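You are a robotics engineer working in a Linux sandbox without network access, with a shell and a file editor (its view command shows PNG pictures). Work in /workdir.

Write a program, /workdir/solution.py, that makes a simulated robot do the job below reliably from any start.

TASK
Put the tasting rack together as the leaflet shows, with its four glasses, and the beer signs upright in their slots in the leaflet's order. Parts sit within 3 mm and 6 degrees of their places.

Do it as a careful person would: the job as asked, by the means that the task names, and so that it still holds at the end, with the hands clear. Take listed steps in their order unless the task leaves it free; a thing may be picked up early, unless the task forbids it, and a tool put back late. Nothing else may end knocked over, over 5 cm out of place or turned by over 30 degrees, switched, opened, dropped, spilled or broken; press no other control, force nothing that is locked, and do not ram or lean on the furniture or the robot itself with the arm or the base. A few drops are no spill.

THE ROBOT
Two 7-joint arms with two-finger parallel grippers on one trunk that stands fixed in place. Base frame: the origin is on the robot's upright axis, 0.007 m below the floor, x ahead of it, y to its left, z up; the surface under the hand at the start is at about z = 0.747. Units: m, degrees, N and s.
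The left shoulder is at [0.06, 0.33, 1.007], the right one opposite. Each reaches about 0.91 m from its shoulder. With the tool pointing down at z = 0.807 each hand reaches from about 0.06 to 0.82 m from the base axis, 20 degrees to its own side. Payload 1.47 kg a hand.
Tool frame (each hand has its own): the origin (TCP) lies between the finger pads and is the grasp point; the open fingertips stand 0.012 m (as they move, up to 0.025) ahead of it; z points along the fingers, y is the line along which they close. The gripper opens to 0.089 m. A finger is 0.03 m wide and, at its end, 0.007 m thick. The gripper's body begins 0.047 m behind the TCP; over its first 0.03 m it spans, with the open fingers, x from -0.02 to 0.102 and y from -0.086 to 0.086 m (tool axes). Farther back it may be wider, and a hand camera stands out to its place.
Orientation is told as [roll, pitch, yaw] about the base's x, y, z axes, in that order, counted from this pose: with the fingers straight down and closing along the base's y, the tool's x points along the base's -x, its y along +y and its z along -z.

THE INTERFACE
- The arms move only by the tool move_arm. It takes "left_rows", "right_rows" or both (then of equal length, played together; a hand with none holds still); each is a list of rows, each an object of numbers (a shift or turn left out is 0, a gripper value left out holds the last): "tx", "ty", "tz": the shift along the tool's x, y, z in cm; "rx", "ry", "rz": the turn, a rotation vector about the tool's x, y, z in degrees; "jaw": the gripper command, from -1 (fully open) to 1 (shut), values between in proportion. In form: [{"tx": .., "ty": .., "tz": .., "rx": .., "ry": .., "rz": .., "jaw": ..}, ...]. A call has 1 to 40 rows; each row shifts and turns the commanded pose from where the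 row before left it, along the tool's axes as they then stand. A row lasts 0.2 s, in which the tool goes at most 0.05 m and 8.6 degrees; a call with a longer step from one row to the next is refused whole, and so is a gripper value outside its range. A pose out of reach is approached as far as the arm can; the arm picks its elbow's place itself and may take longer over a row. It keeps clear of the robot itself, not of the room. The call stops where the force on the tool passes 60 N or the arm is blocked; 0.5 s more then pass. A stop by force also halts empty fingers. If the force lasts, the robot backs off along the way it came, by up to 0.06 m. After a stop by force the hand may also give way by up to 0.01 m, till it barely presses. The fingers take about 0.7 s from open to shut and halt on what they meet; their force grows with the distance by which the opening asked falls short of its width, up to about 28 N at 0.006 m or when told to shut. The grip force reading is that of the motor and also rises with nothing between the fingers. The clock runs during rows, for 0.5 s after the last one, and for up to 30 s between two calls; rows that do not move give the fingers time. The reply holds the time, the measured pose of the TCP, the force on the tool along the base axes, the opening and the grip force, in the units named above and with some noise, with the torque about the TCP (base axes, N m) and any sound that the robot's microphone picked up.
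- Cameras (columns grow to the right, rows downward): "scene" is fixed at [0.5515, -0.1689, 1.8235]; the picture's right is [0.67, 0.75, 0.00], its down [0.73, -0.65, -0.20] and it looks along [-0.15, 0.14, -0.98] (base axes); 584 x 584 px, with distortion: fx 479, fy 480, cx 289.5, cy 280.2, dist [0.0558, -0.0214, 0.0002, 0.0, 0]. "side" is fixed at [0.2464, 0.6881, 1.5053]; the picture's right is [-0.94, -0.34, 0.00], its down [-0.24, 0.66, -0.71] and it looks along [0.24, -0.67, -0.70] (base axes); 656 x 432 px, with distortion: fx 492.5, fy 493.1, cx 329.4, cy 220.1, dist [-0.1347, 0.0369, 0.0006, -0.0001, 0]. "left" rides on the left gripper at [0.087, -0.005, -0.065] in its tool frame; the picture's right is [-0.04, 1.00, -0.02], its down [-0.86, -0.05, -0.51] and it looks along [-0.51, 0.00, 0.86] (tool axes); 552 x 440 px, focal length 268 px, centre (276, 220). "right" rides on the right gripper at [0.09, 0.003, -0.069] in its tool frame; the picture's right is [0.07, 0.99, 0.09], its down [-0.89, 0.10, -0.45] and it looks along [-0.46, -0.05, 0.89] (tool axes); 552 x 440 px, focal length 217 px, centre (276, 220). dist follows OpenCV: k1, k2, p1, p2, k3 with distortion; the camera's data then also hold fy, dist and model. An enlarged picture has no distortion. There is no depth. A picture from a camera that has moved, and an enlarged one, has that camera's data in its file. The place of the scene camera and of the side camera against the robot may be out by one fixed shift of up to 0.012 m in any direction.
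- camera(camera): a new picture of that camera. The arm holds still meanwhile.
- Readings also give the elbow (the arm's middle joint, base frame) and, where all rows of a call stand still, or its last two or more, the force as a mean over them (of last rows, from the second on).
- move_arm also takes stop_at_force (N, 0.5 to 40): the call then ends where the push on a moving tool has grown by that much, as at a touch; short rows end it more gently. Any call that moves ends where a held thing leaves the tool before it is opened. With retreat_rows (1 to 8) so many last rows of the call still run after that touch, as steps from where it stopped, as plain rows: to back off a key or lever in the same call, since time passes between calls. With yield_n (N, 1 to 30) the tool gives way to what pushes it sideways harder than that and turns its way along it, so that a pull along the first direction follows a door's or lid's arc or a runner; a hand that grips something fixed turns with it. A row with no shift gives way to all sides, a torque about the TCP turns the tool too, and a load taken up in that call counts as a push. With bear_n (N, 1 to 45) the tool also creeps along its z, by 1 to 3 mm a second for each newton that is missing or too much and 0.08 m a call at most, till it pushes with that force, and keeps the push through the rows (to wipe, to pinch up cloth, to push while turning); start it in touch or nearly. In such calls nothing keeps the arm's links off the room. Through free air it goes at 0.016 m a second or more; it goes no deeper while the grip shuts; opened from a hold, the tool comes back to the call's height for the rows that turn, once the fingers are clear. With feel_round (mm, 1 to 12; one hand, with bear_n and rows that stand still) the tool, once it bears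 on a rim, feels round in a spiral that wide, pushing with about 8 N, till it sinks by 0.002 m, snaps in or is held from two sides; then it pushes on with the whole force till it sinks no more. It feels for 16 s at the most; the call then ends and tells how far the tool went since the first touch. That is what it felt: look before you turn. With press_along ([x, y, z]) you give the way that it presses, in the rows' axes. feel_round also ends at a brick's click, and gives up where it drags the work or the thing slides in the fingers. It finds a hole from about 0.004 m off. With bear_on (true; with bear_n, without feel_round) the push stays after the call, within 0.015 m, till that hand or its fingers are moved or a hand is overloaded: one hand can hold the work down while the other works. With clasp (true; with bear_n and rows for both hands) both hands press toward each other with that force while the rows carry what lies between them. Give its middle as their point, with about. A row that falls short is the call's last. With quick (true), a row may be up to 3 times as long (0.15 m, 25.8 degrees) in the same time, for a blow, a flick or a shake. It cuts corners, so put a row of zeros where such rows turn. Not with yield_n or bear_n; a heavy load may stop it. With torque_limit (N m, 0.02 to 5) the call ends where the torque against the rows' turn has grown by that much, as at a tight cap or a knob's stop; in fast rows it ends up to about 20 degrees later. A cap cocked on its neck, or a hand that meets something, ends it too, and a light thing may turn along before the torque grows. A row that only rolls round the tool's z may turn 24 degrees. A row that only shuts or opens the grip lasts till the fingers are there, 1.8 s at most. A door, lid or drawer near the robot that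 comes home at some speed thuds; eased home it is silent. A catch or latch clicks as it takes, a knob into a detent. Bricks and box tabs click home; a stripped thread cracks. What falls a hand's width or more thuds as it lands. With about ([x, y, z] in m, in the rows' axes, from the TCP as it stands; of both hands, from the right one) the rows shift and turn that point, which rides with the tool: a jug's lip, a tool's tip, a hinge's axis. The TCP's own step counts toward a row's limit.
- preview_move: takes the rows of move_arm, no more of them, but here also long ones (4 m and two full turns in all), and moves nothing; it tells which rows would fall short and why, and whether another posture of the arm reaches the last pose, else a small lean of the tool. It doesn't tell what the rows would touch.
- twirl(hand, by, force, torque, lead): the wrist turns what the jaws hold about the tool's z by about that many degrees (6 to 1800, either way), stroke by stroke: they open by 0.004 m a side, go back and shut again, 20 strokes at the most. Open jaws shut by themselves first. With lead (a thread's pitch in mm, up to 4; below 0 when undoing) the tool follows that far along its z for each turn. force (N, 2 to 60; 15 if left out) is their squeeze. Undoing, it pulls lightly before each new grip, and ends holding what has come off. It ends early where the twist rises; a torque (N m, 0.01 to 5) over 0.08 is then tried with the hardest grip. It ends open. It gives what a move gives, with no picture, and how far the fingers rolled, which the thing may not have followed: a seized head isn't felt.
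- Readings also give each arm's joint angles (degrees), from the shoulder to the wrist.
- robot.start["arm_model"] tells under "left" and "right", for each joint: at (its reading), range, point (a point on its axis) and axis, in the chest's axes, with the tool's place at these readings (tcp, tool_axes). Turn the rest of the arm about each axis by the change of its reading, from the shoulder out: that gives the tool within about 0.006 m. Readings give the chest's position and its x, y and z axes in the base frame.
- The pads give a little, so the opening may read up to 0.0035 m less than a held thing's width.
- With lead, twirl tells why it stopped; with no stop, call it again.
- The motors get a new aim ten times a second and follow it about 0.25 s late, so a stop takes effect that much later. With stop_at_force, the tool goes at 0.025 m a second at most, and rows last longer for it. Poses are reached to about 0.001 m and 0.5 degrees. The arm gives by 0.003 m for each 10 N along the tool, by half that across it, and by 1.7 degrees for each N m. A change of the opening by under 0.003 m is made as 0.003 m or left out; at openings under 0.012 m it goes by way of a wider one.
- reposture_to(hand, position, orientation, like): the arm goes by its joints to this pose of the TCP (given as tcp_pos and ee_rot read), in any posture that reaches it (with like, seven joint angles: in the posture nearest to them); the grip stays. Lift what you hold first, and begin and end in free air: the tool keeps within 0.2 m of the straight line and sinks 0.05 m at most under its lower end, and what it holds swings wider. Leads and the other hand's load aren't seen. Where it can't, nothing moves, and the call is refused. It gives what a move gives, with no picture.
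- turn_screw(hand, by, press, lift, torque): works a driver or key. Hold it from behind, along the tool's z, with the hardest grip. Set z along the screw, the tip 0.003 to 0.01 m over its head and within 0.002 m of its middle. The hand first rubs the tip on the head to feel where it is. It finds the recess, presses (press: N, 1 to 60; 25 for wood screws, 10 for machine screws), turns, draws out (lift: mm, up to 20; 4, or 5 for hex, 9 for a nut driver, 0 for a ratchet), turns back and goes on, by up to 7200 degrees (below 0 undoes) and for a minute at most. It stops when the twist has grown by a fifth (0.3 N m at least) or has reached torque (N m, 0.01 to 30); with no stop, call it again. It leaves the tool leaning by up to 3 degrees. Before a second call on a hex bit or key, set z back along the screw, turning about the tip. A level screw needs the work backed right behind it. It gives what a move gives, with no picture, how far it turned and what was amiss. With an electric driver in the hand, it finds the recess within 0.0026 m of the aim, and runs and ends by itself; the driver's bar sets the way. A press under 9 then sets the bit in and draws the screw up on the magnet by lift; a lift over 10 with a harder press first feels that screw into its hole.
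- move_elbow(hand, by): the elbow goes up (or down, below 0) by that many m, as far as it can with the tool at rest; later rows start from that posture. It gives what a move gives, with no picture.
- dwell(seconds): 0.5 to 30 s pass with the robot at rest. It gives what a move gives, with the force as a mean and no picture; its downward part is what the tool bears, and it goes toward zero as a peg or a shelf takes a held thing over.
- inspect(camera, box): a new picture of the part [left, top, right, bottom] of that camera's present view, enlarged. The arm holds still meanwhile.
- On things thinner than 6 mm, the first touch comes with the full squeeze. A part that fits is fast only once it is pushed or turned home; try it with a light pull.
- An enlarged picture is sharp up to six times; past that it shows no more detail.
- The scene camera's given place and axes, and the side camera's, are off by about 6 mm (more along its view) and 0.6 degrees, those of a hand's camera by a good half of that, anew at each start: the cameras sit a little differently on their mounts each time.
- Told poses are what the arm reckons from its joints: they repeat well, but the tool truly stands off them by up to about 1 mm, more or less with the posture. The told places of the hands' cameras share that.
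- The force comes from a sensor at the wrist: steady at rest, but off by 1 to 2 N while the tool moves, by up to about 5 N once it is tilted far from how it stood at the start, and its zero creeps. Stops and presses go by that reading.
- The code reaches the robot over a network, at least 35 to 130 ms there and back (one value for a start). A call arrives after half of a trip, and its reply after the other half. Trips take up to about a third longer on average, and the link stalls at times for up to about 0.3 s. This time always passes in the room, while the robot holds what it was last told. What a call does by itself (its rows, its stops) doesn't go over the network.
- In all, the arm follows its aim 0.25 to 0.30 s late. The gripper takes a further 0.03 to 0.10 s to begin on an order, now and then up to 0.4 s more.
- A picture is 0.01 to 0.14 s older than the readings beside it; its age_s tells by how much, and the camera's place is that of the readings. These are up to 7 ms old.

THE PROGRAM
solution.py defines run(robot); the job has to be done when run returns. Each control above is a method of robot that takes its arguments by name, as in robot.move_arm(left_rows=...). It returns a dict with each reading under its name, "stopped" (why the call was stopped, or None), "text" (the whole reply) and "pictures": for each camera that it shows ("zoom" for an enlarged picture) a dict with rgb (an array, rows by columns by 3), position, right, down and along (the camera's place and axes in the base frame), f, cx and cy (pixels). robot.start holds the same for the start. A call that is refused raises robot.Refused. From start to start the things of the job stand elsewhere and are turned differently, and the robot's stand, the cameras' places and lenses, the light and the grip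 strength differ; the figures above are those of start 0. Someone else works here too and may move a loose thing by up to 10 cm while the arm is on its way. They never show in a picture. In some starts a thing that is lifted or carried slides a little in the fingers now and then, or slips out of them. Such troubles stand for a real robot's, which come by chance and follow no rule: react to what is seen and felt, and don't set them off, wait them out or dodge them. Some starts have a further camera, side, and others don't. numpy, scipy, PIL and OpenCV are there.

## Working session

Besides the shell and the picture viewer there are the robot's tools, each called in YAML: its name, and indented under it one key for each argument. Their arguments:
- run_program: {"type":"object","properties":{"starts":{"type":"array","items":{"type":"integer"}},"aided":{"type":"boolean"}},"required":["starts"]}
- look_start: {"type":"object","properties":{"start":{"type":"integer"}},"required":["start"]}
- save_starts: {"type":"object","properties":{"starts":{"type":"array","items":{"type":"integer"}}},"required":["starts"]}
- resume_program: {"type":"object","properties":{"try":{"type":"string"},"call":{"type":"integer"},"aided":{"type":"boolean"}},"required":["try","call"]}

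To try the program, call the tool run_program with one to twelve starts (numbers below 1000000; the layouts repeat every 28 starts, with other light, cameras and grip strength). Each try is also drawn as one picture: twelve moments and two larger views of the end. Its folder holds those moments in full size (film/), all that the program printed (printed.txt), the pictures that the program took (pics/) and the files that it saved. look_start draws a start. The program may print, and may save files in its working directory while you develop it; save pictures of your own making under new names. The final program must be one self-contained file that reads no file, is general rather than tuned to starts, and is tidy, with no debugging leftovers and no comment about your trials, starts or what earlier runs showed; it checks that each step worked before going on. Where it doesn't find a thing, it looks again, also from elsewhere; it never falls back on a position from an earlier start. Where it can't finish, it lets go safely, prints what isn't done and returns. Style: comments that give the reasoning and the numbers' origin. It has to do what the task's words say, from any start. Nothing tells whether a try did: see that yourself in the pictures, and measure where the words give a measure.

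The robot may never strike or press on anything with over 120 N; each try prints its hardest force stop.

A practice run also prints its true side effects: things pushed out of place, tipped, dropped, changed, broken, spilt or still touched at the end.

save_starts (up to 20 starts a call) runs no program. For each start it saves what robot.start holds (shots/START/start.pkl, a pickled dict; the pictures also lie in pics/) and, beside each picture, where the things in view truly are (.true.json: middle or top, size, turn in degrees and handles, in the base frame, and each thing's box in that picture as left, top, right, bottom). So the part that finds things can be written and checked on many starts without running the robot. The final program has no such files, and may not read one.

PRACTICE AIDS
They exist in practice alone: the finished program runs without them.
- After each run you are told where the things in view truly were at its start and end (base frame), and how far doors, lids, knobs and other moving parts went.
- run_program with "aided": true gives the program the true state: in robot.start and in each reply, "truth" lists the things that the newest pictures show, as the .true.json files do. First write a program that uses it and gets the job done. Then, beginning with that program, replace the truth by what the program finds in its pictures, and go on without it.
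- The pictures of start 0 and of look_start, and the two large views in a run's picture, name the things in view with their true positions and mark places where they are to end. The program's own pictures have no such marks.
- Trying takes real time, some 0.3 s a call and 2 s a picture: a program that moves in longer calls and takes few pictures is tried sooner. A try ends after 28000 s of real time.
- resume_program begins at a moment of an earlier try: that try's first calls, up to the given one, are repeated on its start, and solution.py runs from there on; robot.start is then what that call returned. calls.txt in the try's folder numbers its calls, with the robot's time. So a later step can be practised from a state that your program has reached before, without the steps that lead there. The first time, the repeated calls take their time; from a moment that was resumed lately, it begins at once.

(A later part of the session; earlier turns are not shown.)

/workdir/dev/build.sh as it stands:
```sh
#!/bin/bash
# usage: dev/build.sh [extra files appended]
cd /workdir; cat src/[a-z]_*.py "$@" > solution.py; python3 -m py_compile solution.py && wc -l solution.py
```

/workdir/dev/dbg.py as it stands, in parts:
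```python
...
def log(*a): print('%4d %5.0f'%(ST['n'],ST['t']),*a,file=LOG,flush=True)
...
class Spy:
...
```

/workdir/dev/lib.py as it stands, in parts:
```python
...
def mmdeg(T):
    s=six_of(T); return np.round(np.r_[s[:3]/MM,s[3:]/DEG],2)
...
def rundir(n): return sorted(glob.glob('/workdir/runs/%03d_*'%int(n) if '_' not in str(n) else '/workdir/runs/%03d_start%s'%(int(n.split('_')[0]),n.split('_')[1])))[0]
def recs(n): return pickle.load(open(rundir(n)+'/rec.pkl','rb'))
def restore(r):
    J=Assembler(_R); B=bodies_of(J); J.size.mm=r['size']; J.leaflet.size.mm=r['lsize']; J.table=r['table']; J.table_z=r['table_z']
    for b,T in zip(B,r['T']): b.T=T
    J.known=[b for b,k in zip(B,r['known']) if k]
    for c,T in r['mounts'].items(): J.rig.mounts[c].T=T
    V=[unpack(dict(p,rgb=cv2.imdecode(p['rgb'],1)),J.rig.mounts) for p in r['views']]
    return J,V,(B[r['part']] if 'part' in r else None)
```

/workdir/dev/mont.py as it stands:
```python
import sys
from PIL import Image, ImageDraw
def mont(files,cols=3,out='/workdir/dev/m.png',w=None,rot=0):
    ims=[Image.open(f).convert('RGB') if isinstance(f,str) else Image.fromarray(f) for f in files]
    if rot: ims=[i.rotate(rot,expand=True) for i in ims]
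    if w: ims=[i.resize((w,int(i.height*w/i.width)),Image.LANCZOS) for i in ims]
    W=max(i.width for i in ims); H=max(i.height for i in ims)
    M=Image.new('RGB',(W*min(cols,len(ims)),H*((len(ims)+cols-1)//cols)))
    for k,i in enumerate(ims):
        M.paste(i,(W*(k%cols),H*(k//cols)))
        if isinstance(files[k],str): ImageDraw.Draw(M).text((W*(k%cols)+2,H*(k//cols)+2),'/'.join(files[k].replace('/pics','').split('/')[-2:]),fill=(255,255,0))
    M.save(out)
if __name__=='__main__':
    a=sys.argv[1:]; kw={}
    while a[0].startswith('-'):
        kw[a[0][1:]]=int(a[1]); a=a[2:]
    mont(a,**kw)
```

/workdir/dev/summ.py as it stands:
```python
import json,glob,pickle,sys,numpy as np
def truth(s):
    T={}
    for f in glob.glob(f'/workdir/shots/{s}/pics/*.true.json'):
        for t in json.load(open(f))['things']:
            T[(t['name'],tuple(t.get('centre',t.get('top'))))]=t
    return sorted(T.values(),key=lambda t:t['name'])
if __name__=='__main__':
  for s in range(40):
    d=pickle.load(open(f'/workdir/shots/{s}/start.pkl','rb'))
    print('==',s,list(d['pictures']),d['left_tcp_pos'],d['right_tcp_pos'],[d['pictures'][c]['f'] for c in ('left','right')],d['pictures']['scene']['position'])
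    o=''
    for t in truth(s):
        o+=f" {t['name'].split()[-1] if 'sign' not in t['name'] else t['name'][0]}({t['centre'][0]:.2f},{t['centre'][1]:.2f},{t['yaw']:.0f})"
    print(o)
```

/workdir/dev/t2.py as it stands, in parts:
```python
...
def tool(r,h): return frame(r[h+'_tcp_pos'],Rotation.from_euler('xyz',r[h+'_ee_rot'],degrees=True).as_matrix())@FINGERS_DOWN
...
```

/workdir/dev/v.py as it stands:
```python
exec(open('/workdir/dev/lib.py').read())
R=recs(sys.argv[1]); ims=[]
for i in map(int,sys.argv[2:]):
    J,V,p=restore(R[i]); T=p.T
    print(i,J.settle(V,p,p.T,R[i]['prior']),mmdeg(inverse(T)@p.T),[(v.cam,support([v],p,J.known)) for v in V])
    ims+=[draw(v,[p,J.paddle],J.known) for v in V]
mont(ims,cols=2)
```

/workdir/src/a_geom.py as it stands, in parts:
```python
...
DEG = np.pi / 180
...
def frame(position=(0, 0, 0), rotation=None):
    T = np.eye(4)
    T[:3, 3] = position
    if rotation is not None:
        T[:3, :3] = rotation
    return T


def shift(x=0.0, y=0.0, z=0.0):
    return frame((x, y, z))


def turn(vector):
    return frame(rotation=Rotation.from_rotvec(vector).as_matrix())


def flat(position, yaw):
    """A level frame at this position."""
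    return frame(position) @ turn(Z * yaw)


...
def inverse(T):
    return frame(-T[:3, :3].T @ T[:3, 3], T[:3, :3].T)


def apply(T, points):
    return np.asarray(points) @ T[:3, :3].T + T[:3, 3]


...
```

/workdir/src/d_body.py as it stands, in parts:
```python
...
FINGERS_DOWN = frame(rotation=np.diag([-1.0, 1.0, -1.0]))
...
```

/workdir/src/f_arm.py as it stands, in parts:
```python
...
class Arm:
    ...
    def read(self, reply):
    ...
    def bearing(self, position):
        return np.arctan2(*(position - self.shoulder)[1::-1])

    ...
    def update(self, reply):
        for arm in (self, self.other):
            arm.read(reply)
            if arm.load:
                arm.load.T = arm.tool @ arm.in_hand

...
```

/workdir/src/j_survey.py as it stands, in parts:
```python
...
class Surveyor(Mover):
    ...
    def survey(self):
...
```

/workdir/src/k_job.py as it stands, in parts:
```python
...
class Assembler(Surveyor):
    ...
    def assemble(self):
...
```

```bash
cd /workdir && cut -c1-200 runs/014_start14/log.txt | sed -n '/PLAN/,$p' | head -24; echo; cut -c1-200 runs/014_start19/log.txt | sed -n '/PLAN/,$p' | head -11; echo;  cut -c1-250 runs/014_start20/log.txt | head -2; grep gauged runs/014*/log.txt
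```

```text
  27    65 PLAN upright ('4.69', 'left', 'w11', array([-10.,   0.,  49.]), array([ 0.41,  0.  , -0.91]))
  28    73     r 34 [ 0.3   -0.35   1.023] e [-0.3  0.3 -0.2] w88.8 F [ 0.2 -0.1 -0.3] M [0.02, 0.03, 0.0] spin 90 elb -65 gap 403   
  29    77     l 18 [ 0.574 -0.211  0.853] e [ 2.3 -0.   0.3] w88.8 F [-0.1  0.  -0.4] M [0.02, -0.05, 0.01] spin 56 elb -11 gap 90   
  31    77   measure#5 upright [ 0.3  0.1 -0.6  0.   0.   1.3] [('l', '1.00/40'), ('r', '0.97/57')] [0.92 0.86] [ 1.5 -0.4 -0.9]
  32    79     l 5 [ 0.576 -0.214  0.844] e [ 1.6 -0.6  0.3] w27.7 F [-0.1  0.  -0.3] M [0.0, -0.03, 0.0] spin 57 elb -11 gap 87   
  33    82     l 10 [ 0.576 -0.212  0.806] e [1.8 0.5 0.9] w27.7 F [ 0.   0.2 -0.4] M [-0.02, -0.03, 0.0] spin 59 elb -14 gap 88 {'stop_at_force': 6}  
  34    83     l 3 [ 0.576 -0.213  0.807] e [1.3 0.3 0.2] w11.6 F [ 0.  -0.2 -0.2] M [-0.02, -0.05, 0.01] spin 59 elb -14 gap 87   
  35    85     l 5 [ 0.576 -0.212  0.827] e [1.2 0.8 0.1] w11.6 F [ 0.   0.  -0.9] M [0.01, -0.04, 0.0] spin 58 elb -13 gap 87 {'stop_at_force': 20}  
  36    93     l 36 [0.507 0.305 0.834] e [-0.  -0.2  1.4] w11.6 F [-0.1 -0.2 -0.4] M [0.02, -0.02, -0.01] spin 191 elb -91 gap 379   
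  38    93   paddle [ 3.2 -0.  -0.1] [('l', '0.75/95', array([ 0. ,  0.1, -0.1])), ('r', '1.00/100', array([-0. ,  0.1,  0. ]))]
  38    93   measure#6 upright [-3.3 -0.  -0.1  0.2  0.2 -0.4] [('l', '0.75/58'), ('r', '0.97/38')] [0.6  0.73] [ 2.   1.  -1.6]
  39    95     l 3 [0.506 0.301 0.83 ] e [ 0.  -0.3  0.7] w11.6 F [-0.2 -0.2 -0.6] M [0.03, 0.0, 0.0] spin 192 elb -91 gap 378   
  40    97     l 12 [0.506 0.3   0.819] e [ -4.7   0.3 -10. ] w11.6 F [-0.3 -0.2 -0.6] M [0.02, -0.01, 0.0] spin 192 elb -93 gap 379 {'stop_at_force': 5} stopped in row 9 (left hand): the force on the
  41    98     l 3 [0.506 0.301 0.831] e [ 0.2  0.1 -0.1] w11.6 F [-0.2 -0.2 -0.7] M [0.03, -0.01, 0.0] spin 192 elb -90 gap 378   
  43    98   paddle [-0.1  0.2 -0. ] [('l', '0.77/97', array([ 0.1,  0.2, -0.1])), ('r', '1.00/99', array([-0.1,  0.1,  0. ]))]
  43    98   measure#7 upright [-0.2 -0.6 -0.4  0.1  0.   0.1] [('l', '0.62/48'), ('r', '0.95/38')] [0.74 0.67] [ 2.5  1.4 -1.5]
  44   100     l 2 [0.505 0.301 0.83 ] e [-0.2 -0.  -0.6] w11.6 F [-0.1 -0.3 -0.6] M [0.04, -0.01, 0.0] spin 192 elb -90 gap 378   
  45   102     l 12 [0.505 0.301 0.819] e [ -4.8  -0.3 -10.9] w11.6 F [-0.2  0.1  0.2] M [0.02, 0.02, 0.0] spin 192 elb -92 gap 380 {'stop_at_force': 5} stopped in row 8 (left hand): the force on the 
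  46   104     l 3 [0.505 0.301 0.83 ] e [ 0.3 -0.2  0.2] w11.6 F [ 0.3 -0.3 -1. ] M [0.04, 0.07, -0.01] spin 191 elb -89 gap 379   
  48   104   paddle [ 0.3 -0.   0. ] [('l', '0.77/90', array([ 0. ,  0.3, -0.2])), ('r', '1.00/101', array([-0.1,  0.1,  0. ]))]
  48   104   measure#8 upright [-0.   0.5 -0.1 -0.4  0.1 -0.2] [('l', '0.72/61'), ('r', '0.95/39')] [0.78 0.69] [ 2.4  0.5 -1.7]
  49   105     l 2 [0.506 0.301 0.83 ] e [ 0.3  0.1 -0.4] w11.6 F [-0.4  0.  -0.4] M [0.0, -0.06, 0.01] spin 192 elb -89 gap 380   
  50   107     l 12 [0.506 0.301 0.819] e [ -4.1   0.1 -11. ] w11.6 F [-0.4 -0.3 -0.2] M [0.05, -0.04, 0.0] spin 192 elb -91 gap 382 {'stop_at_force': 5} stopped in row 9 (left hand): the force on the
  51   109     l 3 [0.504 0.3   0.83 ] e [-0.9  0.2  1. ] w11.6 F [-0.4 -0.3 -0.9] M [0.03, -0.03, 0.01] spin 192 elb -89 gap 378   

  32    61 PLAN upright ('1.77', 'right', 'w12', array([ 0.,  0., 52.]), array([ 0.,  0., -1.]))
  33    63     l 6 [0.642 0.302 0.923] e [-0.6 -1.5  0.3] w88.7 F [0.  0.  0.1] M [0.0, 0.0, 0.0] spin 243 elb -52 gap 404   
  34    68     r 20 [ 0.529 -0.418  0.848] e [-0.3 -0.3  0.1] w88.7 F [-0.7 -0.1  0.1] M [0.02, -0.11, -0.01] spin 192 elb 155 gap 410   
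  35    68   measure#5 upright [-0.2 -0.  -0.1  0.6 -0.2  1.2] [('r', '0.98/44')] [0.86 0.78] [-0.3 -0.9 -1.2]
  36    70     r 5 [ 0.529 -0.418  0.841] e [-0.  0.  0.] w27.6 F [-0.3  0.   0.3] M [0.0, -0.06, -0.01] spin 194 elb 158 gap 411   
  37    72     r 10 [ 0.528 -0.418  0.804] e [-0.6 -0.3 -0.5] w27.6 F [-0.8  0.   0.4] M [0.0, -0.13, 0.0] spin 194 elb 163 gap 412 {'stop_at_force': 6}  
  38    74     r 3 [ 0.528 -0.418  0.804] e [-0.6 -0.3 -0.5] w12.0 F [-0.7  0.   0.4] M [-0.01, -0.11, 0.0] spin 194 elb 163 gap 412   
  39    76     r 5 [ 0.528 -0.418  0.824] e [-0.5 -0.7  0.1] w12.0 F [-0.6 -0.1  0. ] M [0.03, -0.1, -0.01] spin 194 elb 161 gap 411 {'stop_at_force': 20}  
  40    80     r 23 [0.541 0.074 0.882] e [-20.3  50.7 -50.7] w12.0 F [-0.6  0.2 -0.2] M [-0.01, -0.08, -0.01] spin 160 elb 106 gap 95  out of reach 
  40    80 MISHAP the right arm stopped: out of reach
  41    81     l 3 [0.642 0.302 0.923] e [-0.5 -1.6  0. ] w88.7 F [ 0.   0.  -0.2] M [0.0, 0.0, -0.01] spin 243 elb -52 gap 95   

   1     5     r 13 [ 0.346 -0.23   1.04 ] e [  4.5  50.1 -22.1] w88.9 F [ 0.   0.  -0.1] M [-0.01, 0.0, 0.0] spin 298 elb 143 gap 193  stopped in row 9 (right hand): the arm was blocked (forearm on something outside); the commanded pose is now the m
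   1     5 Traceback (most recent call last):
runs/014_start0/log.txt:  20    39 gauged 11 size 0.9977 z 0.7464 wob [0.2 0.1 0.3 0.  0.  0. ]
runs/014_start12/log.txt:  22    40 gauged 11 size 1.0497 z 0.7304 wob [0.3 0.1 0.2 0.  0.  0. ]
runs/014_start14/log.txt:  19    39 gauged 11 size 0.9349 z 0.7427 wob [0.2 0.2 0.2 0.  0.1 0. ]
runs/014_start15/log.txt:  22    42 gauged 11 size 1.0214 z 0.7471 wob [0.5 0.2 0.6 0.  0.1 0. ]
runs/014_start16/log.txt:  20    40 gauged 11 size 0.9956 z 0.7417 wob [0.4 0.4 0.5 0.1 0.1 0.1]
runs/014_start17/log.txt:  20    40 gauged 11 size 0.9214 z 0.7464 wob [0.3 0.5 0.2 0.1 0.  0. ]
runs/014_start19/log.txt:  22    40 gauged 11 size 0.9804 z 0.7329 wob [0.6 0.4 0.4 0.1 0.1 0.1]
runs/014_start21/log.txt:  23    45 gauged 11 size 1.0279 z 0.7334 wob [0.3 0.2 0.3 0.  0.  0. ]
runs/014_start22/log.txt:  20    40 gauged 11 size 1.0166 z 0.7338 wob [0.5 0.3 0.3 0.  0.1 0. ]
runs/014_start5/log.txt:  21    40 gauged 10 size 0.9503 z 0.7339 wob [0.2 0.3 0.2 0.  0.  0. ]
runs/014_start8/log.txt:  21    38 gauged 11 size 0.9698 z 0.7345 wob [0.4 0.2 0.2 0.  0.1 0. ]
```

```bash
cd /workdir && python3 dev/v.py 14_8 7 14 && cp dev/m.png dev/m2.png && python3 dev/v.py 14_14 7 && python3 - <<'E'
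exec(open('/workdir/dev/lib.py').read())
for run in ('14_8','14_14','14_0','14_5'):
  R=recs(run)
  print(run,{c:mmdeg(T).tolist() for c,T in R[-1]['mounts'].items()})
  for i,r in enumerate(R[:12]):
    if r['tag']!='measure': continue
    J,V,p=restore(r)
    t=[t for t in r['truth'] if 'paddle' in t['name']]
    if t:
        t=t[0]; e=mmdeg(inverse(flat([*t['centre'][:2],t['foot_top_z'][1]],t['yaw']*DEG)@shift(-41*J.size.mm))@J.paddle.T); print(i,e,t['size'],J.size.mm*422)
E
```

```text
7 0.8270209664203303 [-0.13  0.04 -0.38  0.18 -0.36  0.22] [('left', (np.float64(0.822585876313298), 78)), ('right', (np.float64(0.9099230647537041), 59))]
14 0.7593053716792605 [-0.39  0.29 -0.02 -0.26 -0.06  0.4 ] [('left', (np.float64(0.9590374251437531), 35)), ('right', (np.float64(0.6778945886769219), 44))]
7 0.7472542231649437 [-0.3  -0.63 -0.48  0.05  0.07 -0.07] [('left', (np.float64(0.603195837352619), 48)), ('right', (np.float64(0.9739201945336066), 38))]
14_8 {'left': [1.24, -0.73, 2.52, 0.22, -0.18, 0.33], 'right': [2.44, -1.92, 1.53, 0.17, -0.09, 0.43], 'scene': [-1.75, 3.1, -3.76, -0.38, -0.5, -0.54]}
5 [-1.02  0.38  0.38  0.    0.   -0.39] [0.411, 0.11, 0.018] 0.4092627942695818
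6 [-1.34 -0.06  0.38  0.    0.   -0.35] [0.411, 0.11, 0.018] 0.4092627942695818
7 [-1.22  0.06  0.38  0.    0.   -0.32] [0.411, 0.11, 0.018] 0.4092627942695818
8 [-1.22  0.06  0.38  0.    0.   -0.32] [0.411, 0.11, 0.018] 0.4092627942695818
9 [-3.51  0.53  0.38  0.    0.   -0.47] [0.411, 0.11, 0.018] 0.4092627942695818
10 [-3.36  0.33  0.38  0.    0.   -0.45] [0.411, 0.11, 0.018] 0.4092627942695818
11 [-3.49  0.51  0.38  0.    0.   -0.39] [0.411, 0.11, 0.018] 0.4092627942695818
14_14 {'left': [-1.92, 3.92, -4.06, -0.08, 0.33, -0.17], 'right': [1.93, -2.46, 2.43, -0.01, 0.17, -0.22], 'scene': [0.69, 3.92, 4.41, -0.21, 0.14, -0.31]}
5 [-0.81 -0.32 -0.13  0.    0.   -0.11] [0.397, 0.107, 0.017] 0.3945467650577155
6 [ 2.42 -0.34 -0.13  0.    0.   -0.2 ] [0.397, 0.107, 0.017] 0.3945467650577155
7 [ 2.29 -0.17 -0.13  0.    0.   -0.22] [0.397, 0.107, 0.017] 0.3945467650577155
8 [ 2.55 -0.18 -0.13  0.    0.   -0.21] [0.397, 0.107, 0.017] 0.3945467650577155
9 [ 2.5  -0.16 -0.13  0.    0.   -0.23] [0.397, 0.107, 0.017] 0.3945467650577155
10 [ 3.13 -0.32 -0.13  0.    0.   -0.2 ] [0.397, 0.107, 0.017] 0.3945467650577155
11 [ 3.23 -0.34 -0.13  0.    0.   -0.23] [0.397, 0.107, 0.017] 0.3945467650577155
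14_0 {'left': [0.55, -1.56, 4.51, -0.01, -0.18, -0.42], 'right': [-0.2, 2.0, -5.25, 0.28, -0.17, -0.33], 'scene': [0.28, 0.74, 17.86, -0.04, 0.04, -0.45]}
5 [-0.31 -0.44 -0.22  0.    0.   -0.16] [0.422, 0.113, 0.019] 0.4210283660602173
6 [-0.25 -0.61 -0.22  0.    0.   -0.16] [0.422, 0.113, 0.019] 0.4210283660602173
7 [-0.25 -0.58 -0.22  0.    0.   -0.11] [0.422, 0.113, 0.019] 0.4210283660602173
8 [-0.25 -0.58 -0.22  0.    0.   -0.11] [0.422, 0.113, 0.019] 0.4210283660602173
9 [-0.26 -0.11 -0.22  0.    0.   -0.19] [0.422, 0.113, 0.019] 0.4210283660602173
10 [-0.53 -0.37 -0.22  0.    0.   -0.15] [0.422, 0.113, 0.019] 0.4210283660602173
11 [-0.53 -0.37 -0.22  0.    0.   -0.15] [0.422, 0.113, 0.019] 0.4210283660602173
14_5 {'left': [-2.07, 0.59, 2.78, -0.21, -0.14, -0.19], 'right': [0.12, 3.4, 0.71, 0.01, 0.28, -0.01], 'scene': [-0.47, 0.41, 5.06, 0.03, 0.08, 0.43]}
5 [ 0.16 -0.63 -0.59  0.    0.    0.35] [0.402, 0.108, 0.018] 0.4010108224063493
6 [-0.2  -0.97 -0.59  0.    0.    0.37] [0.402, 0.108, 0.018] 0.4010108224063493
7 [-0.29 -0.75 -0.59  0.    0.    0.37] [0.402, 0.108, 0.018] 0.4010108224063493
8 [-0.29 -0.75 -0.59  0.    0.    0.37] [0.402, 0.108, 0.018] 0.4010108224063493
9 [-0.19 -0.5  -0.59  0.    0.    0.31] [0.402, 0.108, 0.018] 0.4010108224063493
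10 [ 0.01  0.59 -0.59  0.    0.   -0.54] [0.402, 0.108, 0.018] 0.4010108224063493
11 [ 0.01  0.59 -0.59  0.    0.   -0.54] [0.402, 0.108, 0.018] 0.4010108224063493
```

View /workdir/dev/m2.png

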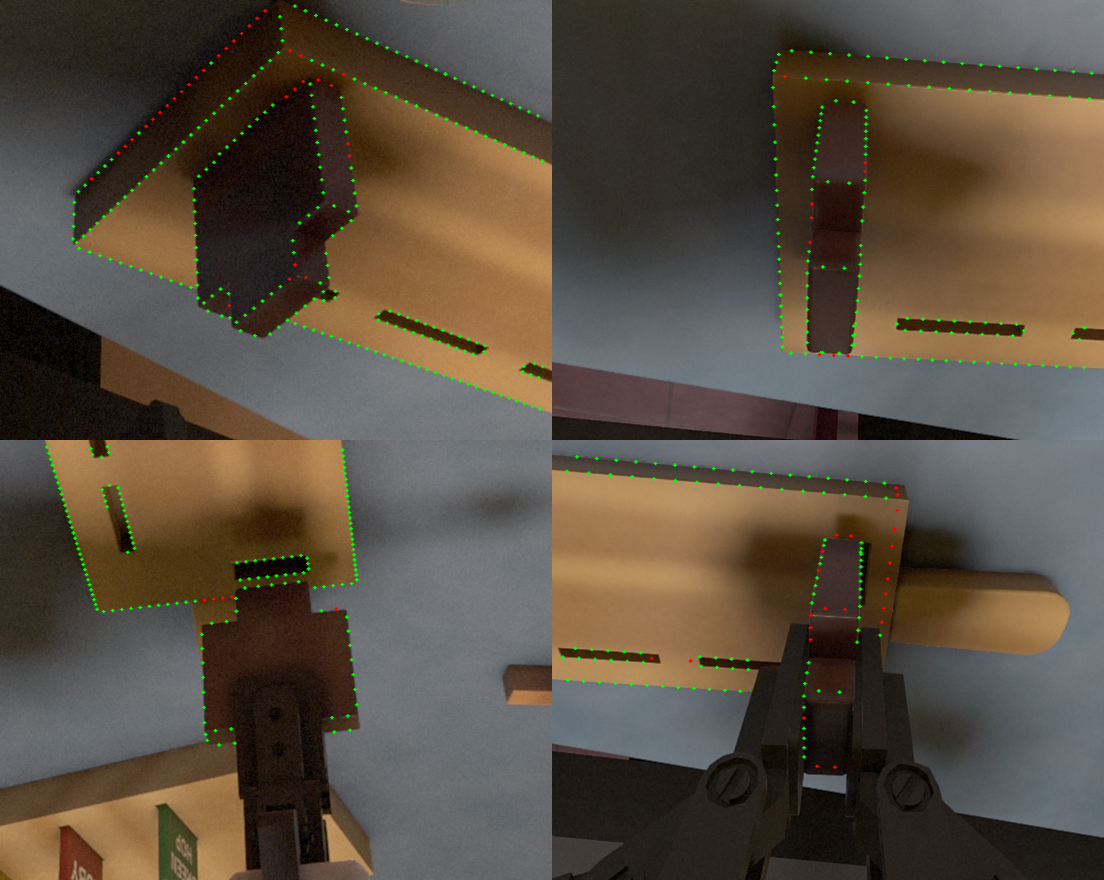

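View /workdir/dev/m.png

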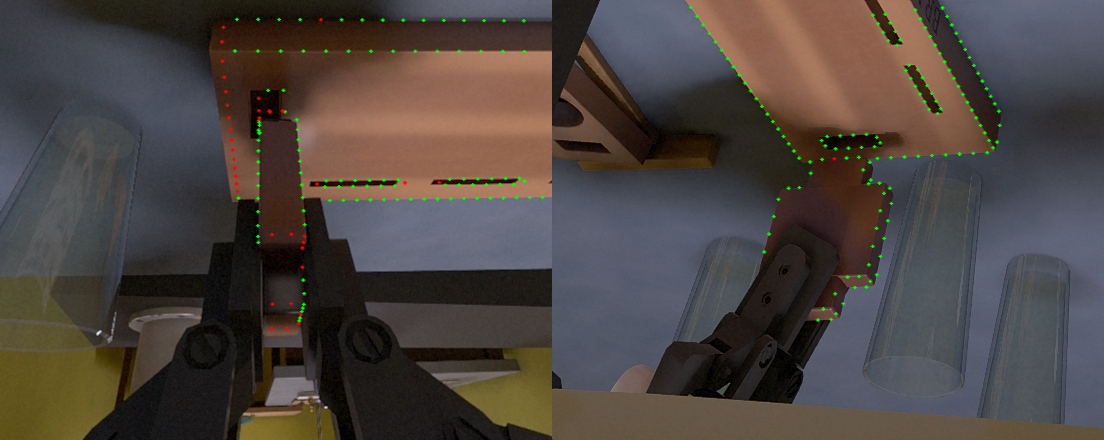

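```bash
cd /workdir && sed -n '38,42p' runs/014_start19/calls.txt | cut -c1-400; cat runs/014_start20/calls.txt | cut -c1-400; python3 - <<'E'
exec(open('/workdir/dev/lib.py').read())
d=pickle.load(open('/workdir/shots/20/start.pkl','rb'))
for k in d:
    if k.startswith('right'): print(k,d[k])
print(d['arm_model']['right'])
from PIL import Image
ims=[np.array(Image.open(f).convert('RGB')) for f in ['/workdir/runs/014_start20/pics/000_scene.png',sorted(glob.glob('/workdir/runs/014_start20/film/*'))[-1],sorted(glob.glob('/workdir/runs/014_start19/film/*'))[-1]]]
mont(ims,cols=3)
E
```

```text
38 73.9 s move_arm
39 75.5 s move_arm
40 79.8 s move_arm
41 81.0 s move_arm
42 82.2 s move_arm
1 4.9 s move_arm
right_tcp_pos [0.4171, -0.2003, 1.0725]
right_ee_rot [0.0, 0.0, -0.1]
right_ft_force [0.0, 0.0, 0.0]
right_wrist_torque [0.0, 0.0, 0.0]
right_width 0.0889
right_grip_force 0.1
right_joint angles [91.5, -38.0, -51.6, 117.1, -28.8, 88.9, -132.6]
right_elbow [0.1049, -0.484, 1.2581]
{'at': [91.53, -37.99, -51.57, 117.14, -28.83, 88.89, -132.63], 'range': [[-175.0, 175.0], [-116.0, 118.0], [-175.0, 175.0], [-3.0, 181.0], [-175.0, 175.0], [-95.0, 178.0], [-175.0, 175.0]], 'point': [[0.06, -0.33, 0.0], [0.06, -0.33, 0.0], [0.0648, -0.5103, 0.2309], [0.1052, -0.4835, 0.251], [0.3657, -0.2561, 0.3124], [0.3657, -0.2561, 0.3124], [0.4172, -0.2002, 0.2154]], 'axis': [[0.0, 0.0, 1.0], [-0.9996, -0.0267, 0.0], [0.0164, -0.6154, 0.7881], [-0.6379, 0.6005, 0.4822], [0.6777, 0.7351, -0.019], [-0.7353, 0.6778, 0.0001], [0.0002, 0.0004, -1.0]], 'slides': [False, False, False, False, False, False, False], 'tcp': [0.4173, -0.2001, 0.0656], 'tool_axes': [[-1.0, 0.0007, -0.0002], [0.0007, 1.0, 0.0004], [0.0002, 0.0004, -1.0]]}
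```

View /workdir/dev/m.png

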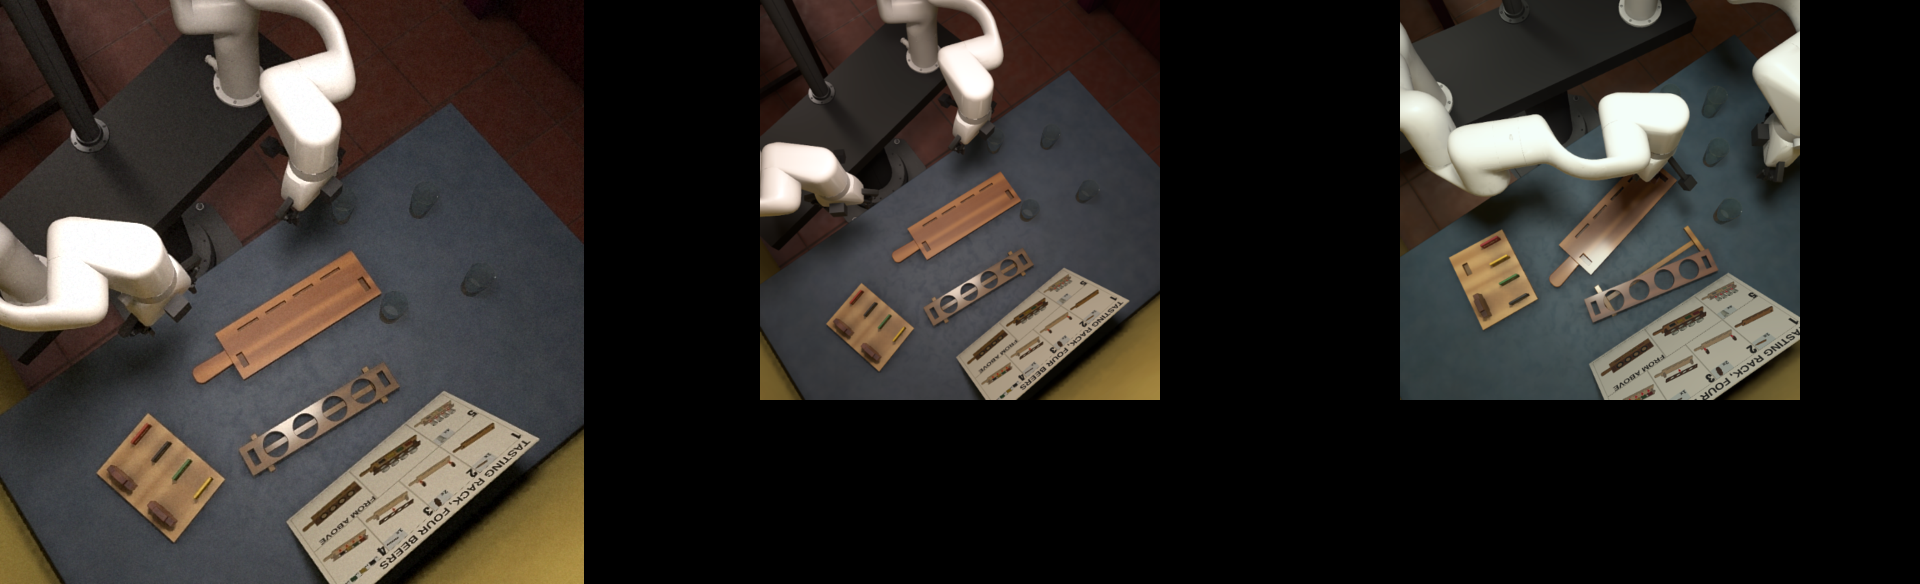

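```bash
cd /workdir && mkdir -p bak && cp -r src bak/src1 && cat > dev/x3.py <<'E'

MOVES=[]
_f2=Arm.follow
def follow2(self,poses,width=None,**o):
    q0=self.joints.copy(); c=self.command
    r=_f2(self,poses,width,**o)
    MOVES.append((self.side,q0,[c]+list(poses),self.joints.copy(),r)); log('      q',self.joints, ST['last']['text'][:400] if r else '')
    return r
Arm.follow=follow2
def chain(m,q):
    T=frame((0,0,1.007)); cols=[]
    for a,p,at,qq in zip(m['axis'],m['point'],m['at'],q):
        cols.append((apply(T,p),T[:3,:3]@a)); T=T@frame(p)@turn(np.array(a)*(qq-at)*DEG)@frame(-np.array(p))
    T=T@frame(m['tcp'],np.array(m['tool_axes']).T)
    return T,np.array([np.r_[np.cross(a,T[:3,3]-p),a] for p,a in cols]).T
def planar(arm,m,tool):
    q=np.array([arm.bearing(tool[:3,3])/DEG,0,0,90,0,90,arm.joints[6]],float)
    for _ in range(30):
        T,J=chain(m,q); J[:,2]=0
        e=np.r_[tool[:3,3]-T[:3,3],Rotation.from_matrix(tool[:3,:3]@T[:3,:3].T).as_rotvec()]
        d=np.linalg.lstsq(J,e,rcond=1e-3)[0]/DEG; q+=d/max(1,np.abs(d).max()/20)
    return q
def run(robot):
    try:
        J=Assembler(Spy(robot))
        if robot.start['right_joint angles'][0]>90:
          for arm in J.arms:
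            m=robot.start['arm_model'][arm.side]; q=planar(arm,m,arm.tool); log('want',q,'from',arm.joints,mmdeg(inverse(arm.tool)@chain(m,(q+arm.joints)/2)[0]))
            r=arm.robot.reposture_to(hand=arm.side,position=arm.tool[:3,3].tolist(),orientation=Rotation.from_matrix((arm.tool@FINGERS_DOWN)[:3,:3]).as_euler('xyz',degrees=True).tolist(),like=q.tolist())
            arm.update(r); log(arm.joints,mmdeg(inverse(arm.command)@arm.tool),r['text'][:300])
        J.survey(); J.assemble()
    except Exception as e:
        log(traceback.format_exc()); print('FAIL',e)
    pickle.dump(REC,open('rec.pkl','wb')); pickle.dump((robot.start['arm_model'],MOVES),open('moves.pkl','wb'))
E
dev/build.sh dev/dbg.py dev/x3.py; python3 - <<'E'
import pickle
for s in range(28):
    d=pickle.load(open(f'/workdir/shots/{s}/start.pkl','rb')); print(s,[round(x) for x in d['left_joint angles']],[round(x) for x in d['right_joint angles']],d['left_tcp_pos'],d['right_tcp_pos'])
E
```

```text
1796 solution.py
0 [47, -15, -9, 114, -2, 81, -141] [64, -31, -38, 128, -19, 78, -145] [0.381, 0.0903, 1.0799] [0.403, -0.227, 1.0343]
1 [32, -31, -16, 125, -8, 85, -160] [38, -12, 0, 114, 0, 78, -141] [0.3781, 0.2668, 1.0839] [0.3859, -0.0676, 1.0626]
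2 [82, -34, -46, 116, -24, 90, -138] [67, -16, -38, 123, -10, 70, -147] [0.4113, 0.2117, 1.091] [0.4346, -0.1584, 1.0066]
3 [48, -23, -24, 125, -9, 76, -152] [66, -21, -36, 117, -12, 80, -146] [0.4132, 0.2085, 1.0407] [0.4257, -0.1823, 1.0657]
4 [52, -28, -28, 119, -13, 86, -151] [42, -14, -5, 112, -1, 83, -142] [0.3997, 0.2342, 1.0953] [0.3816, -0.0865, 1.0897]
5 [82, -32, -46, 116, -23, 88, -138] [-47, -37, 2, 143, 2, 74, 135] [0.4154, 0.2037, 1.083] [0.2725, -0.5326, 1.0067]
6 [-66, -25, 51, 122, 20, 75, 156] [9, 7, 20, 103, -2, 71, -151] [0.4604, 0.3728, 1.0241] [0.5132, -0.0946, 1.0064]
7 [90, -42, -63, 123, -37, 81, -140] [10, 2, 16, 112, -1, 66, -154] [0.4597, 0.2714, 1.0034] [0.4935, -0.1187, 0.9864]
8 [73, -23, -44, 126, -17, 72, -143] [102, -40, -77, 118, -40, 77, -140] [0.4265, 0.1809, 1.0079] [0.5035, -0.2596, 0.9746]
9 [72, -25, -43, 125, -18, 75, -143] [116, -37, -84, 109, -38, 78, -138] [0.4217, 0.1906, 1.0214] [0.528, -0.2116, 0.99]
10 [105, -45, -73, 118, -43, 81, -134] [26, -3, 5, 116, 0, 66, -149] [0.4904, 0.2374, 0.9821] [0.4536, -0.0925, 0.9874]
11 [72, -25, -41, 117, -16, 82, -144] [54, -9, -24, 114, -4, 74, -149] [0.4218, 0.1906, 1.0715] [0.4449, -0.1278, 1.0384]
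12 [78, -16, -52, 123, -14, 68, -148] [92, -37, -53, 118, -29, 87, -132] [0.4575, 0.183, 0.993] [0.4199, -0.1954, 1.0616]
13 [-59, -15, 39, 119, 10, 73, 156] [12, 14, 26, 98, -6, 70, -140] [0.4641, 0.4418, 1.0292] [0.5009, -0.0197, 0.9871]
14 [62, -45, -34, 126, -24, 94, -145] [30, 2, 5, 104, 0, 74, -145] [0.3604, 0.2896, 1.091] [0.4598, -0.0515, 1.0342]
15 [95, -39, -54, 118, -31, 88, -130] [31, -6, -2, 115, 0, 71, -150] [0.4206, 0.194, 1.0574] [0.4492, -0.1116, 1.0197]
16 [52, -15, -24, 113, -6, 81, -151] [93, -32, -60, 114, -28, 84, -140] [0.4327, 0.1648, 1.0757] [0.4609, -0.2164, 1.0542]
17 [49, -13, -22, 122, -5, 71, -151] [66, -24, -38, 123, -15, 77, -146] [0.4358, 0.1557, 1.0161] [0.42, -0.1941, 1.0384]
18 [47, -11, -19, 119, -4, 71, -150] [66, -18, -36, 116, -11, 79, -147] [0.4411, 0.1398, 1.0204] [0.4322, -0.1662, 1.0635]
19 [50, -14, -22, 117, -5, 76, -150] [92, -33, -70, 115, -32, 80, -148] [0.4361, 0.155, 1.0455] [0.4963, -0.2826, 1.0173]
20 [44, -7, -14, 118, -2, 69, -150] [92, -38, -52, 117, -29, 89, -133] [0.4467, 0.1209, 1.0091] [0.4171, -0.2003, 1.0725]
21 [67, -41, -39, 127, -24, 88, -143] [-44, 29, 72, 98, -29, 75, -146] [0.3815, 0.2621, 1.0659] [0.5807, -0.1963, 0.9832]
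22 [83, -45, -45, 121, -30, 94, -134] [38, -12, 0, 114, 0, 78, -141] [0.3919, 0.2468, 1.0845] [0.3856, -0.0706, 1.0629]
23 [-72, -13, 47, 116, 10, 74, 152] [31, 10, 10, 90, -2, 80, -138] [0.4681, 0.4756, 1.0294] [0.4624, 0.0119, 1.0555]
24 [72, -26, -42, 121, -17, 79, -143] [-44, -15, 3, 117, 1, 78, 139] [0.4202, 0.1946, 1.05] [0.3657, -0.5885, 1.0617]
25 [94, -48, -64, 113, -42, 92, -142] [39, -12, 0, 115, 0, 77, -141] [0.4804, 0.3127, 1.0434] [0.3855, -0.0687, 1.0571]
26 [45, -32, -24, 126, -12, 84, -154] [24, 0, 5, 102, 0, 78, -151] [0.3849, 0.2572, 1.0735] [0.4818, -0.1, 1.0569]
27 [50, -14, -23, 120, -6, 73, -150] [66, -20, -36, 116, -12, 80, -147] [0.4349, 0.1588, 1.0307] [0.4269, -0.1776, 1.068]
```

run_program:
  starts: [19,20]
  aided: true

```text
start 19: the program ran to its end; ended at 278 s after 183 calls; force stops 0; side effects: none; picture: runs/015_start19/film.png
truly, at the start (base frame, m): tasting paddle middle [0.588, -0.055, 0.743], turned -70.0 degrees; rack upright middle [0.529, -0.417, 0.773], turned 94.0 degrees; rack upright middle [0.629, -0.414, 0.773], turned 92.0 degrees; glass rail middle [0.773, -0.034, 0.752], turned 84.0 degrees; tasting glass middle [0.559, 0.269, 0.781], turned 133.0 degrees; tasting glass middle [0.374, 0.237, 0.781], turned 55.0 degrees; tasting glass middle [0.435, 0.34, 0.781], turned -91.0 degrees; tasting glass middle [0.705, 0.212, 0.781], turned 115.0 degrees; red beer sign middle [0.498, -0.338, 0.765], turned -87.0 degrees; green beer sign middle [0.603, -0.334, 0.765], turned -88.0 degrees; yellow beer sign middle [0.55, -0.336, 0.765], turned 92.0 degrees; black beer sign middle [0.655, -0.333, 0.765], turned 92.0 degrees; slotted block middle [0.578, -0.371, 0.743], turned -88.0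 degrees
truly, at the end (base frame, m): tasting paddle middle [0.589, -0.055, 0.743], turned -70.0 degrees; rack upright middle [0.544, 0.128, 0.773], turned 110.0 degrees; rack upright middle [0.644, -0.148, 0.773], turned 110.0 degrees; glass rail middle [0.773, -0.034, 0.753], turned 84.0 degrees; tasting glass middle [0.559, 0.269, 0.781], turned 133.0 degrees; tasting glass middle [0.783, 0.064, 0.781], turned -32.0 degrees; tasting glass middle [0.435, 0.34, 0.781], turned -91.0 degrees; tasting glass middle [0.705, 0.212, 0.781], turned 115.0 degrees; red beer sign middle [0.576, -0.123, 0.765], turned -70.0 degrees; green beer sign middle [0.53, 0.002, 0.765], turned -69.0 degrees; yellow beer sign middle [0.553, -0.061, 0.765], turned 110.0 degrees; black beer sign middle [0.507, 0.065, 0.765], turned 110.0 degrees; rack leaflet middle [0.942, -0.045, 0.862], turned -86.0 degrees; wooden rest middle [0.741, -0.016, 0.74], turned -85.0 degrees; slotted block middle [0.576, -0.37, 0.743], turned -88.0 degrees
no hand can bring the rail to its place
no hand can bring the rail to its place
no hand can bring the rail to its place
the paddle is not where it was
FAIL the paddle is not where it was

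start 20: the program ran to its end; ended at 375 s after 223 calls; force stops 0; side effects: none; picture: runs/015_start20/film.png
truly, at the start (base frame, m): tasting paddle middle [0.525, -0.04, 0.757], turned -105.0 degrees; rack upright middle [0.504, -0.476, 0.787], turned 93.0 degrees; rack upright middle [0.607, -0.471, 0.787], turned 93.0 degrees; glass rail middle [0.711, -0.134, 0.766], turned -107.0 degrees; tasting glass middle [0.767, 0.288, 0.796], turned -114.0 degrees; tasting glass middle [0.455, 0.229, 0.796], turned -29.0 degrees; tasting glass middle [0.573, 0.354, 0.796], turned -97.0 degrees; tasting glass middle [0.676, 0.127, 0.796], turned 162.0 degrees; red beer sign middle [0.471, -0.394, 0.779], turned -87.0 degrees; green beer sign middle [0.579, -0.389, 0.779], turned 93.0 degrees; yellow beer sign middle [0.632, -0.387, 0.779], turned -87.0 degrees; black beer sign middle [0.525, -0.392, 0.779], turned 93.0 degrees; slotted block middle [0.554, -0.427, 0.757], turned -87.0 degrees; wooden rest middle [0.711, -0.134, 0.754], turned -107.0 degrees
truly, at the end (base frame, m): tasting paddle middle [0.525, -0.04, 0.757], turned -106.0 degrees; rack upright middle [0.597, 0.14, 0.787], turned 74.0 degrees; rack upright middle [0.516, -0.151, 0.787], turned 74.0 degrees; glass rail middle [0.556, -0.005, 0.814], turned -105.0 degrees; tasting glass middle [0.564, 0.027, 0.814], turned 171.0 degrees; tasting glass middle [0.547, -0.038, 0.814], turned -44.0 degrees; tasting glass middle [0.528, -0.104, 0.814], turned -142.0 degrees; tasting glass middle [0.584, 0.093, 0.814], turned 147.0 degrees; red beer sign middle [0.473, -0.088, 0.779], turned -106.0 degrees; green beer sign middle [0.509, 0.043, 0.779], turned 74.0 degrees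; yellow beer sign middle [0.527, 0.109, 0.779], turned -106.0 degrees; black beer sign middle [0.491, -0.022, 0.779], turned 74.0 degrees; wooden rest middle [0.711, -0.135, 0.754], turned -107.0 degrees; slotted block middle [0.553, -0.427, 0.757], turned -87.0 degrees; rack leaflet middle [0.919, -0.141, 0.877], turned -100.0 degrees
```

```bash
cd /workdir && head -12 runs/015_start20/log.txt | cut -c1-200; cat > dev/ik.py <<'E'
exec(open('/workdir/dev/lib.py').read())
def chain(m,q):
    T=frame((0,0,1.007)); cols=[]
    for a,p,at,qq in zip(m['axis'],m['point'],m['at'],q):
        cols.append((apply(T,p),T[:3,:3]@a)); T=T@frame(p)@turn(np.array(a)*(qq-at)*DEG)@frame(-np.array(p))
    T=T@frame(m['tcp'],np.array(m['tool_axes']).T)
    return T,np.array([np.r_[np.cross(a,T[:3,3]-p),a] for p,a in cols]).T
def sim(m,q,poses):
    q=q.copy()
    for tool in poses:
        for _ in range(3):
            T,J=chain(m,q)
            e=np.r_[tool[:3,3]-T[:3,3],Rotation.from_matrix(tool[:3,:3]@T[:3,:3].T).as_rotvec()]
            q+=np.linalg.lstsq(J,e,rcond=1e-3)[0]/DEG*(0.5 if _==0 else 1)
    return q
np.set_printoptions(precision=0)
for run in sys.argv[1:]:
    M,L=pickle.load(open(rundir(run)+'/moves.pkl','rb'))
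    for side,q0,poses,q1,r in L[:60]:
        if np.abs(q1-q0).max()>12: print(side[0],len(poses),q0,q1,'pred err',(sim(M[side],q0,poses)-q1)[[0,2]],r or '')
E
python3 dev/ik.py 15_19 15_20
```

```text
   0     0 want [  28.401   -7.118   -0.     117.783    0.001   69.329 -151.599] from [  43.7   -7.4  -14.5  117.7   -2.    69.4 -150. ] [-0.1  0.1 -0.9  0.  -0.1  0. ]
   1     1 [  28.9   -7.1   -0.5  117.8   -0.1   69.3 -151.6] [0.1 0.  0.2 0.  0.  0.1] time: 1.1
left_tcp_pos: [0.4466, 0.1209, 1.0089]
left_ee_rot: [0.0, 0.0, -0.1]
left_ft_force: [-0.2, -0.4, 0.2]
left_wrist_torque: [0.06, -0.04, 0.0]
left_width: 0.0889
left_grip_force: 0.1
left_joint angles: [28.9, -7.1, -0.5, 117.8, -0.1, 69.3, -151.6]
left_elbow: [0.074, 0.3231, 1.3042]
right_tcp
   1     1 want [  19.946  -19.203   -0.     118.961    0.001   80.248 -159.946] from [  91.5  -38.   -51.6  117.1  -28.8   88.9 -132.6] [ 14.4  -7.7 -37.8  -0.   -4.3   0.4]
r 17 [   8.   -8.   -1.  117.   -0.   70. -173.] [  2.   2.  -4. 106.   0.  71. -90.] pred err [-0.  0.] 
l 12 [  25.  -12.    0.  117.    0.   75. -155.] [ 44.  37.   6.  66. -30.  86. -76.] pred err [ 0. -1.] 
l 16 [ 44.  37.   6.  66. -30.  86. -76.] [ 36. -16.  -3. 148.  -1.  15. -31.] pred err [ 1. -1.] 
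l 16 [ 36. -16.  -3. 148.  -1.  15. -31.] [37. 38. -2. 65.  1. 88. 44.] pred err [ 0. -1.] 
l 14 [37. 38. -2. 65.  1. 88. 44.] [ 21.  35. -10.  72.  31.  85.  81.] pred err [-1.  2.] 
r 11 [  2.   2.  -4. 106.   0.  71. -90.] [   1.   41.    9.   68.   19.   82. -122.] pred err [ 1. -1.] 
r 14 [   1.   41.    9.   68.   19.   82. -122.] [ 26.  -2.  11. 127.  -6.  26. -21.] pred err [ 1. -1.] 
l 9 [ 21.  35. -10.  72.  31.  85.  81.] [ 27.  30. -16.  84.   9.  67.  70.] pred err [ 0. -0.] 
r 15 [ 26.  -2.  11. 127.  -6.  26. -21.] [31. 34.  5. 70. -2. 87. 42.] pred err [ 0. -0.] 
r 15 [31. 34.  5. 70. -2. 87. 42.] [ 50.  24. -11.  83. -20.  79. 123.] pred err [ 0. -0.] 
l 9 [ 27.  30. -16.  84.   9.  67.  70.] [ 17.  25. -23.  74.   9.  82.  70.] pred err [ 0. -0.] 
r 13 [ 50.  24. -11.  83. -20.  79. 123.] [ 12.  30. -23.  68.  12.  84. 110.] pred err [ 1. -1.] 
r 7 [ 12.  30. -23.  68.  12.  84. 110.] [ 19.  11. -24. 107.   5.  63. 112.] pred err [ 0. -0.] 
l 7 [ 17.  25. -22.  74.   9.  82.  70.] [ 18.  25. -19.  92.   9.  64.  57.] pred err [ 0. -0.] 
r 21 [ 19.  11. -24. 106.   5.  63. 112.] [  4.  12. -15. 124.   4.  45. -15.] pred err [ 1. -1.] 
r 24 [  3.  14. -14. 126.   5.  41. -18.] [41. 47.  3. 70. -3. 62. 25.] pred err [-1.  2.] 
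l 10 [ 18.  25. -19.  92.   9.  64.  57.] [ 28.  -2. -22. 104.  -1.  78. 111.] pred err [ 1. -1.] 
r 17 [41. 45.  4. 69. -3. 66. 25.] [ -1.  28.  -9. 100.   5.  53. -14.] pred err [ 1. -1.] 
r 18 [  1.  30. -11. 101.   7.  49. -15.] [18. 36. -1. 90.  0. 54. -3.] pred err [ 1. -1.] 
r 6 [18. 33. -1. 90.  1. 57. -3.] [18. 28. -1. 80.  1. 71. -3.] pred err [ 0. -0.] 
l 12 [ 28.  -2. -22. 104.  -1.  78. 111.] [ 31.  47. -12.  56.   9.  78.  81.] pred err [-1.  2.] 
r 14 [18. 28. -1. 80.  1. 71. -3.] [ -2.   6.   1. 134.   0.  40. -93.] pred err [ 1. -1.] 
r 15 [ -2.   9.   1. 135.   0.  36. -94.] [ 15.  27.   8. 107.  -5.  46. -85.] pred err [-2.  2.] 
r 14 [  20.  -19.   -0.  119.    0.   80. -160.] [  5. -47.   9. 146.   7.  80. -98.] pred err [-0.  0.] 
l 12 [  29.   -7.   -1.  118.   -0.   69. -152.] [ 47.  30.   5.  76. -29.  83. -74.] pred err [ 1. -1.] 
l 15 [ 47.  30.   5.  76. -29.  83. -74.] [ 40.  -8.   1. 129.  -6.  29. -21.] pred err [ 1. -1.] 
l 16 [ 40.  -8.   1. 129.  -6.  29. -21.] [38. 31. -4. 73.  3. 87. 43.] pred err [ 1. -1.] 
l 14 [38. 31. -4. 73.  3. 87. 43.] [ 26.  34. -10.  70.  31.  87.  92.] pred err [ 0. -1.] 
r 13 [  6. -47.   9. 146.   7.  80. -98.] [   6.   35.    6.   74.   21.   82. -124.] pred err [-0.  1.] 
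l 12 [ 26.  34. -10.  70.  31.  87.  92.] [ 30.  33. -13.  77.   8.  71.  46.] pred err [-2.  2.] 
r 14 [   6.   35.    6.   74.   21.   82. -124.] [ 25.  -8.  15. 130.  -1.  28. -25.] pred err [ 1. -1.] 
l 8 [ 30.  33. -13.  77.   8.  71.  47.] [ 31.  26. -20.  89.   9.  67.  70.] pred err [ 0. -0.] 
r 16 [ 25.  -8.  15. 130.  -1.  28. -25.] [29. 34.  9. 69. -4. 91. 45.] pred err [ 0. -0.] 
r 14 [29. 34.  9. 69. -4. 91. 45.] [ 48.  16.  -2.  90. -24.  80. 126.] pred err [ 0. -0.] 
l 14 [ 31.  26. -20.  89.   9.  67.  70.] [ 24.  18. -36.  84.  11.  81. 122.] pred err [ 1. -1.] 
r 13 [ 48.  16.  -2.  90. -24.  80. 126.] [ 14.  19. -22.  81.   7.  82. 113.] pred err [ 1. -1.] 
r 7 [ 14.  19. -22.  81.   7.  82. 113.] [ 13.   7. -24. 109.   3.  65. 108.] pred err [ 0. -0.] 
l 9 [ 24.  18. -36.  84.  11.  81. 122.] [ 34.  -5. -31. 127.  -3.  58. 124.] pred err [ 1. -1.] 
r 21 [ 13.   7. -24. 109.   3.  65. 108.] [  4.   1. -24. 138.  10.  30. -31.] pred err [ 1. -1.] 
r 26 [  4.   5. -23. 139.  14.  27. -33.] [ 46.  51.  -2.  63. -11.  61.  65.] pred err [-2.  3.] 
l 8 [ 34.  -5. -30. 127.  -3.  58. 124.] [ 30.   3. -34. 104.   2.  74.  89.] pred err [ 1. -1.] 
r 19 [ 45.  51.  -1.  59. -10.  65.  64.] [ -8.  24.  -8. 103.   4.  54. -20.] pred err [ 0. -0.] 
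r 19 [ -8.  26.  -7. 104.   4.  50. -20.] [ 17.  12.   5. 123.  -1.  45.  38.] pred err [ 1. -1.] 
l 10 [ 30.   3. -34. 104.   2.  74.  89.] [ 23. -52. -18. 145. -14.  86. 108.] pred err [ 0. -0.] 
r 16 [ 17.  10.   5. 121.  -1.  49.  38.] [  8.  52.  15.  64. -13.  66. -50.] pred err [-0.  0.] 
r 17 [  8.  54.  15.  65. -14.  63. -50.] [ 17.  31.  20.  94. -12.  57. -34.] pred err [-0.  0.] 
l 11 [ 16. -50. -14. 145. -11.  84. 103.] [ 26.  -6.   6. 129.   1.  57. 136.] pred err [ 2. -1.] 
r 14 [ 17.  29.  20.  93. -12.  59. -34.] [ -16.   -1.    7.  138.    0.   43. -102.] pred err [-1.  1.] 
r 19 [ -16.    3.    7.  139.   -0.   39. -101.] [  6.  13.  25. 125.  -8.  43. -38.] pred err [-2.  2.] 
```

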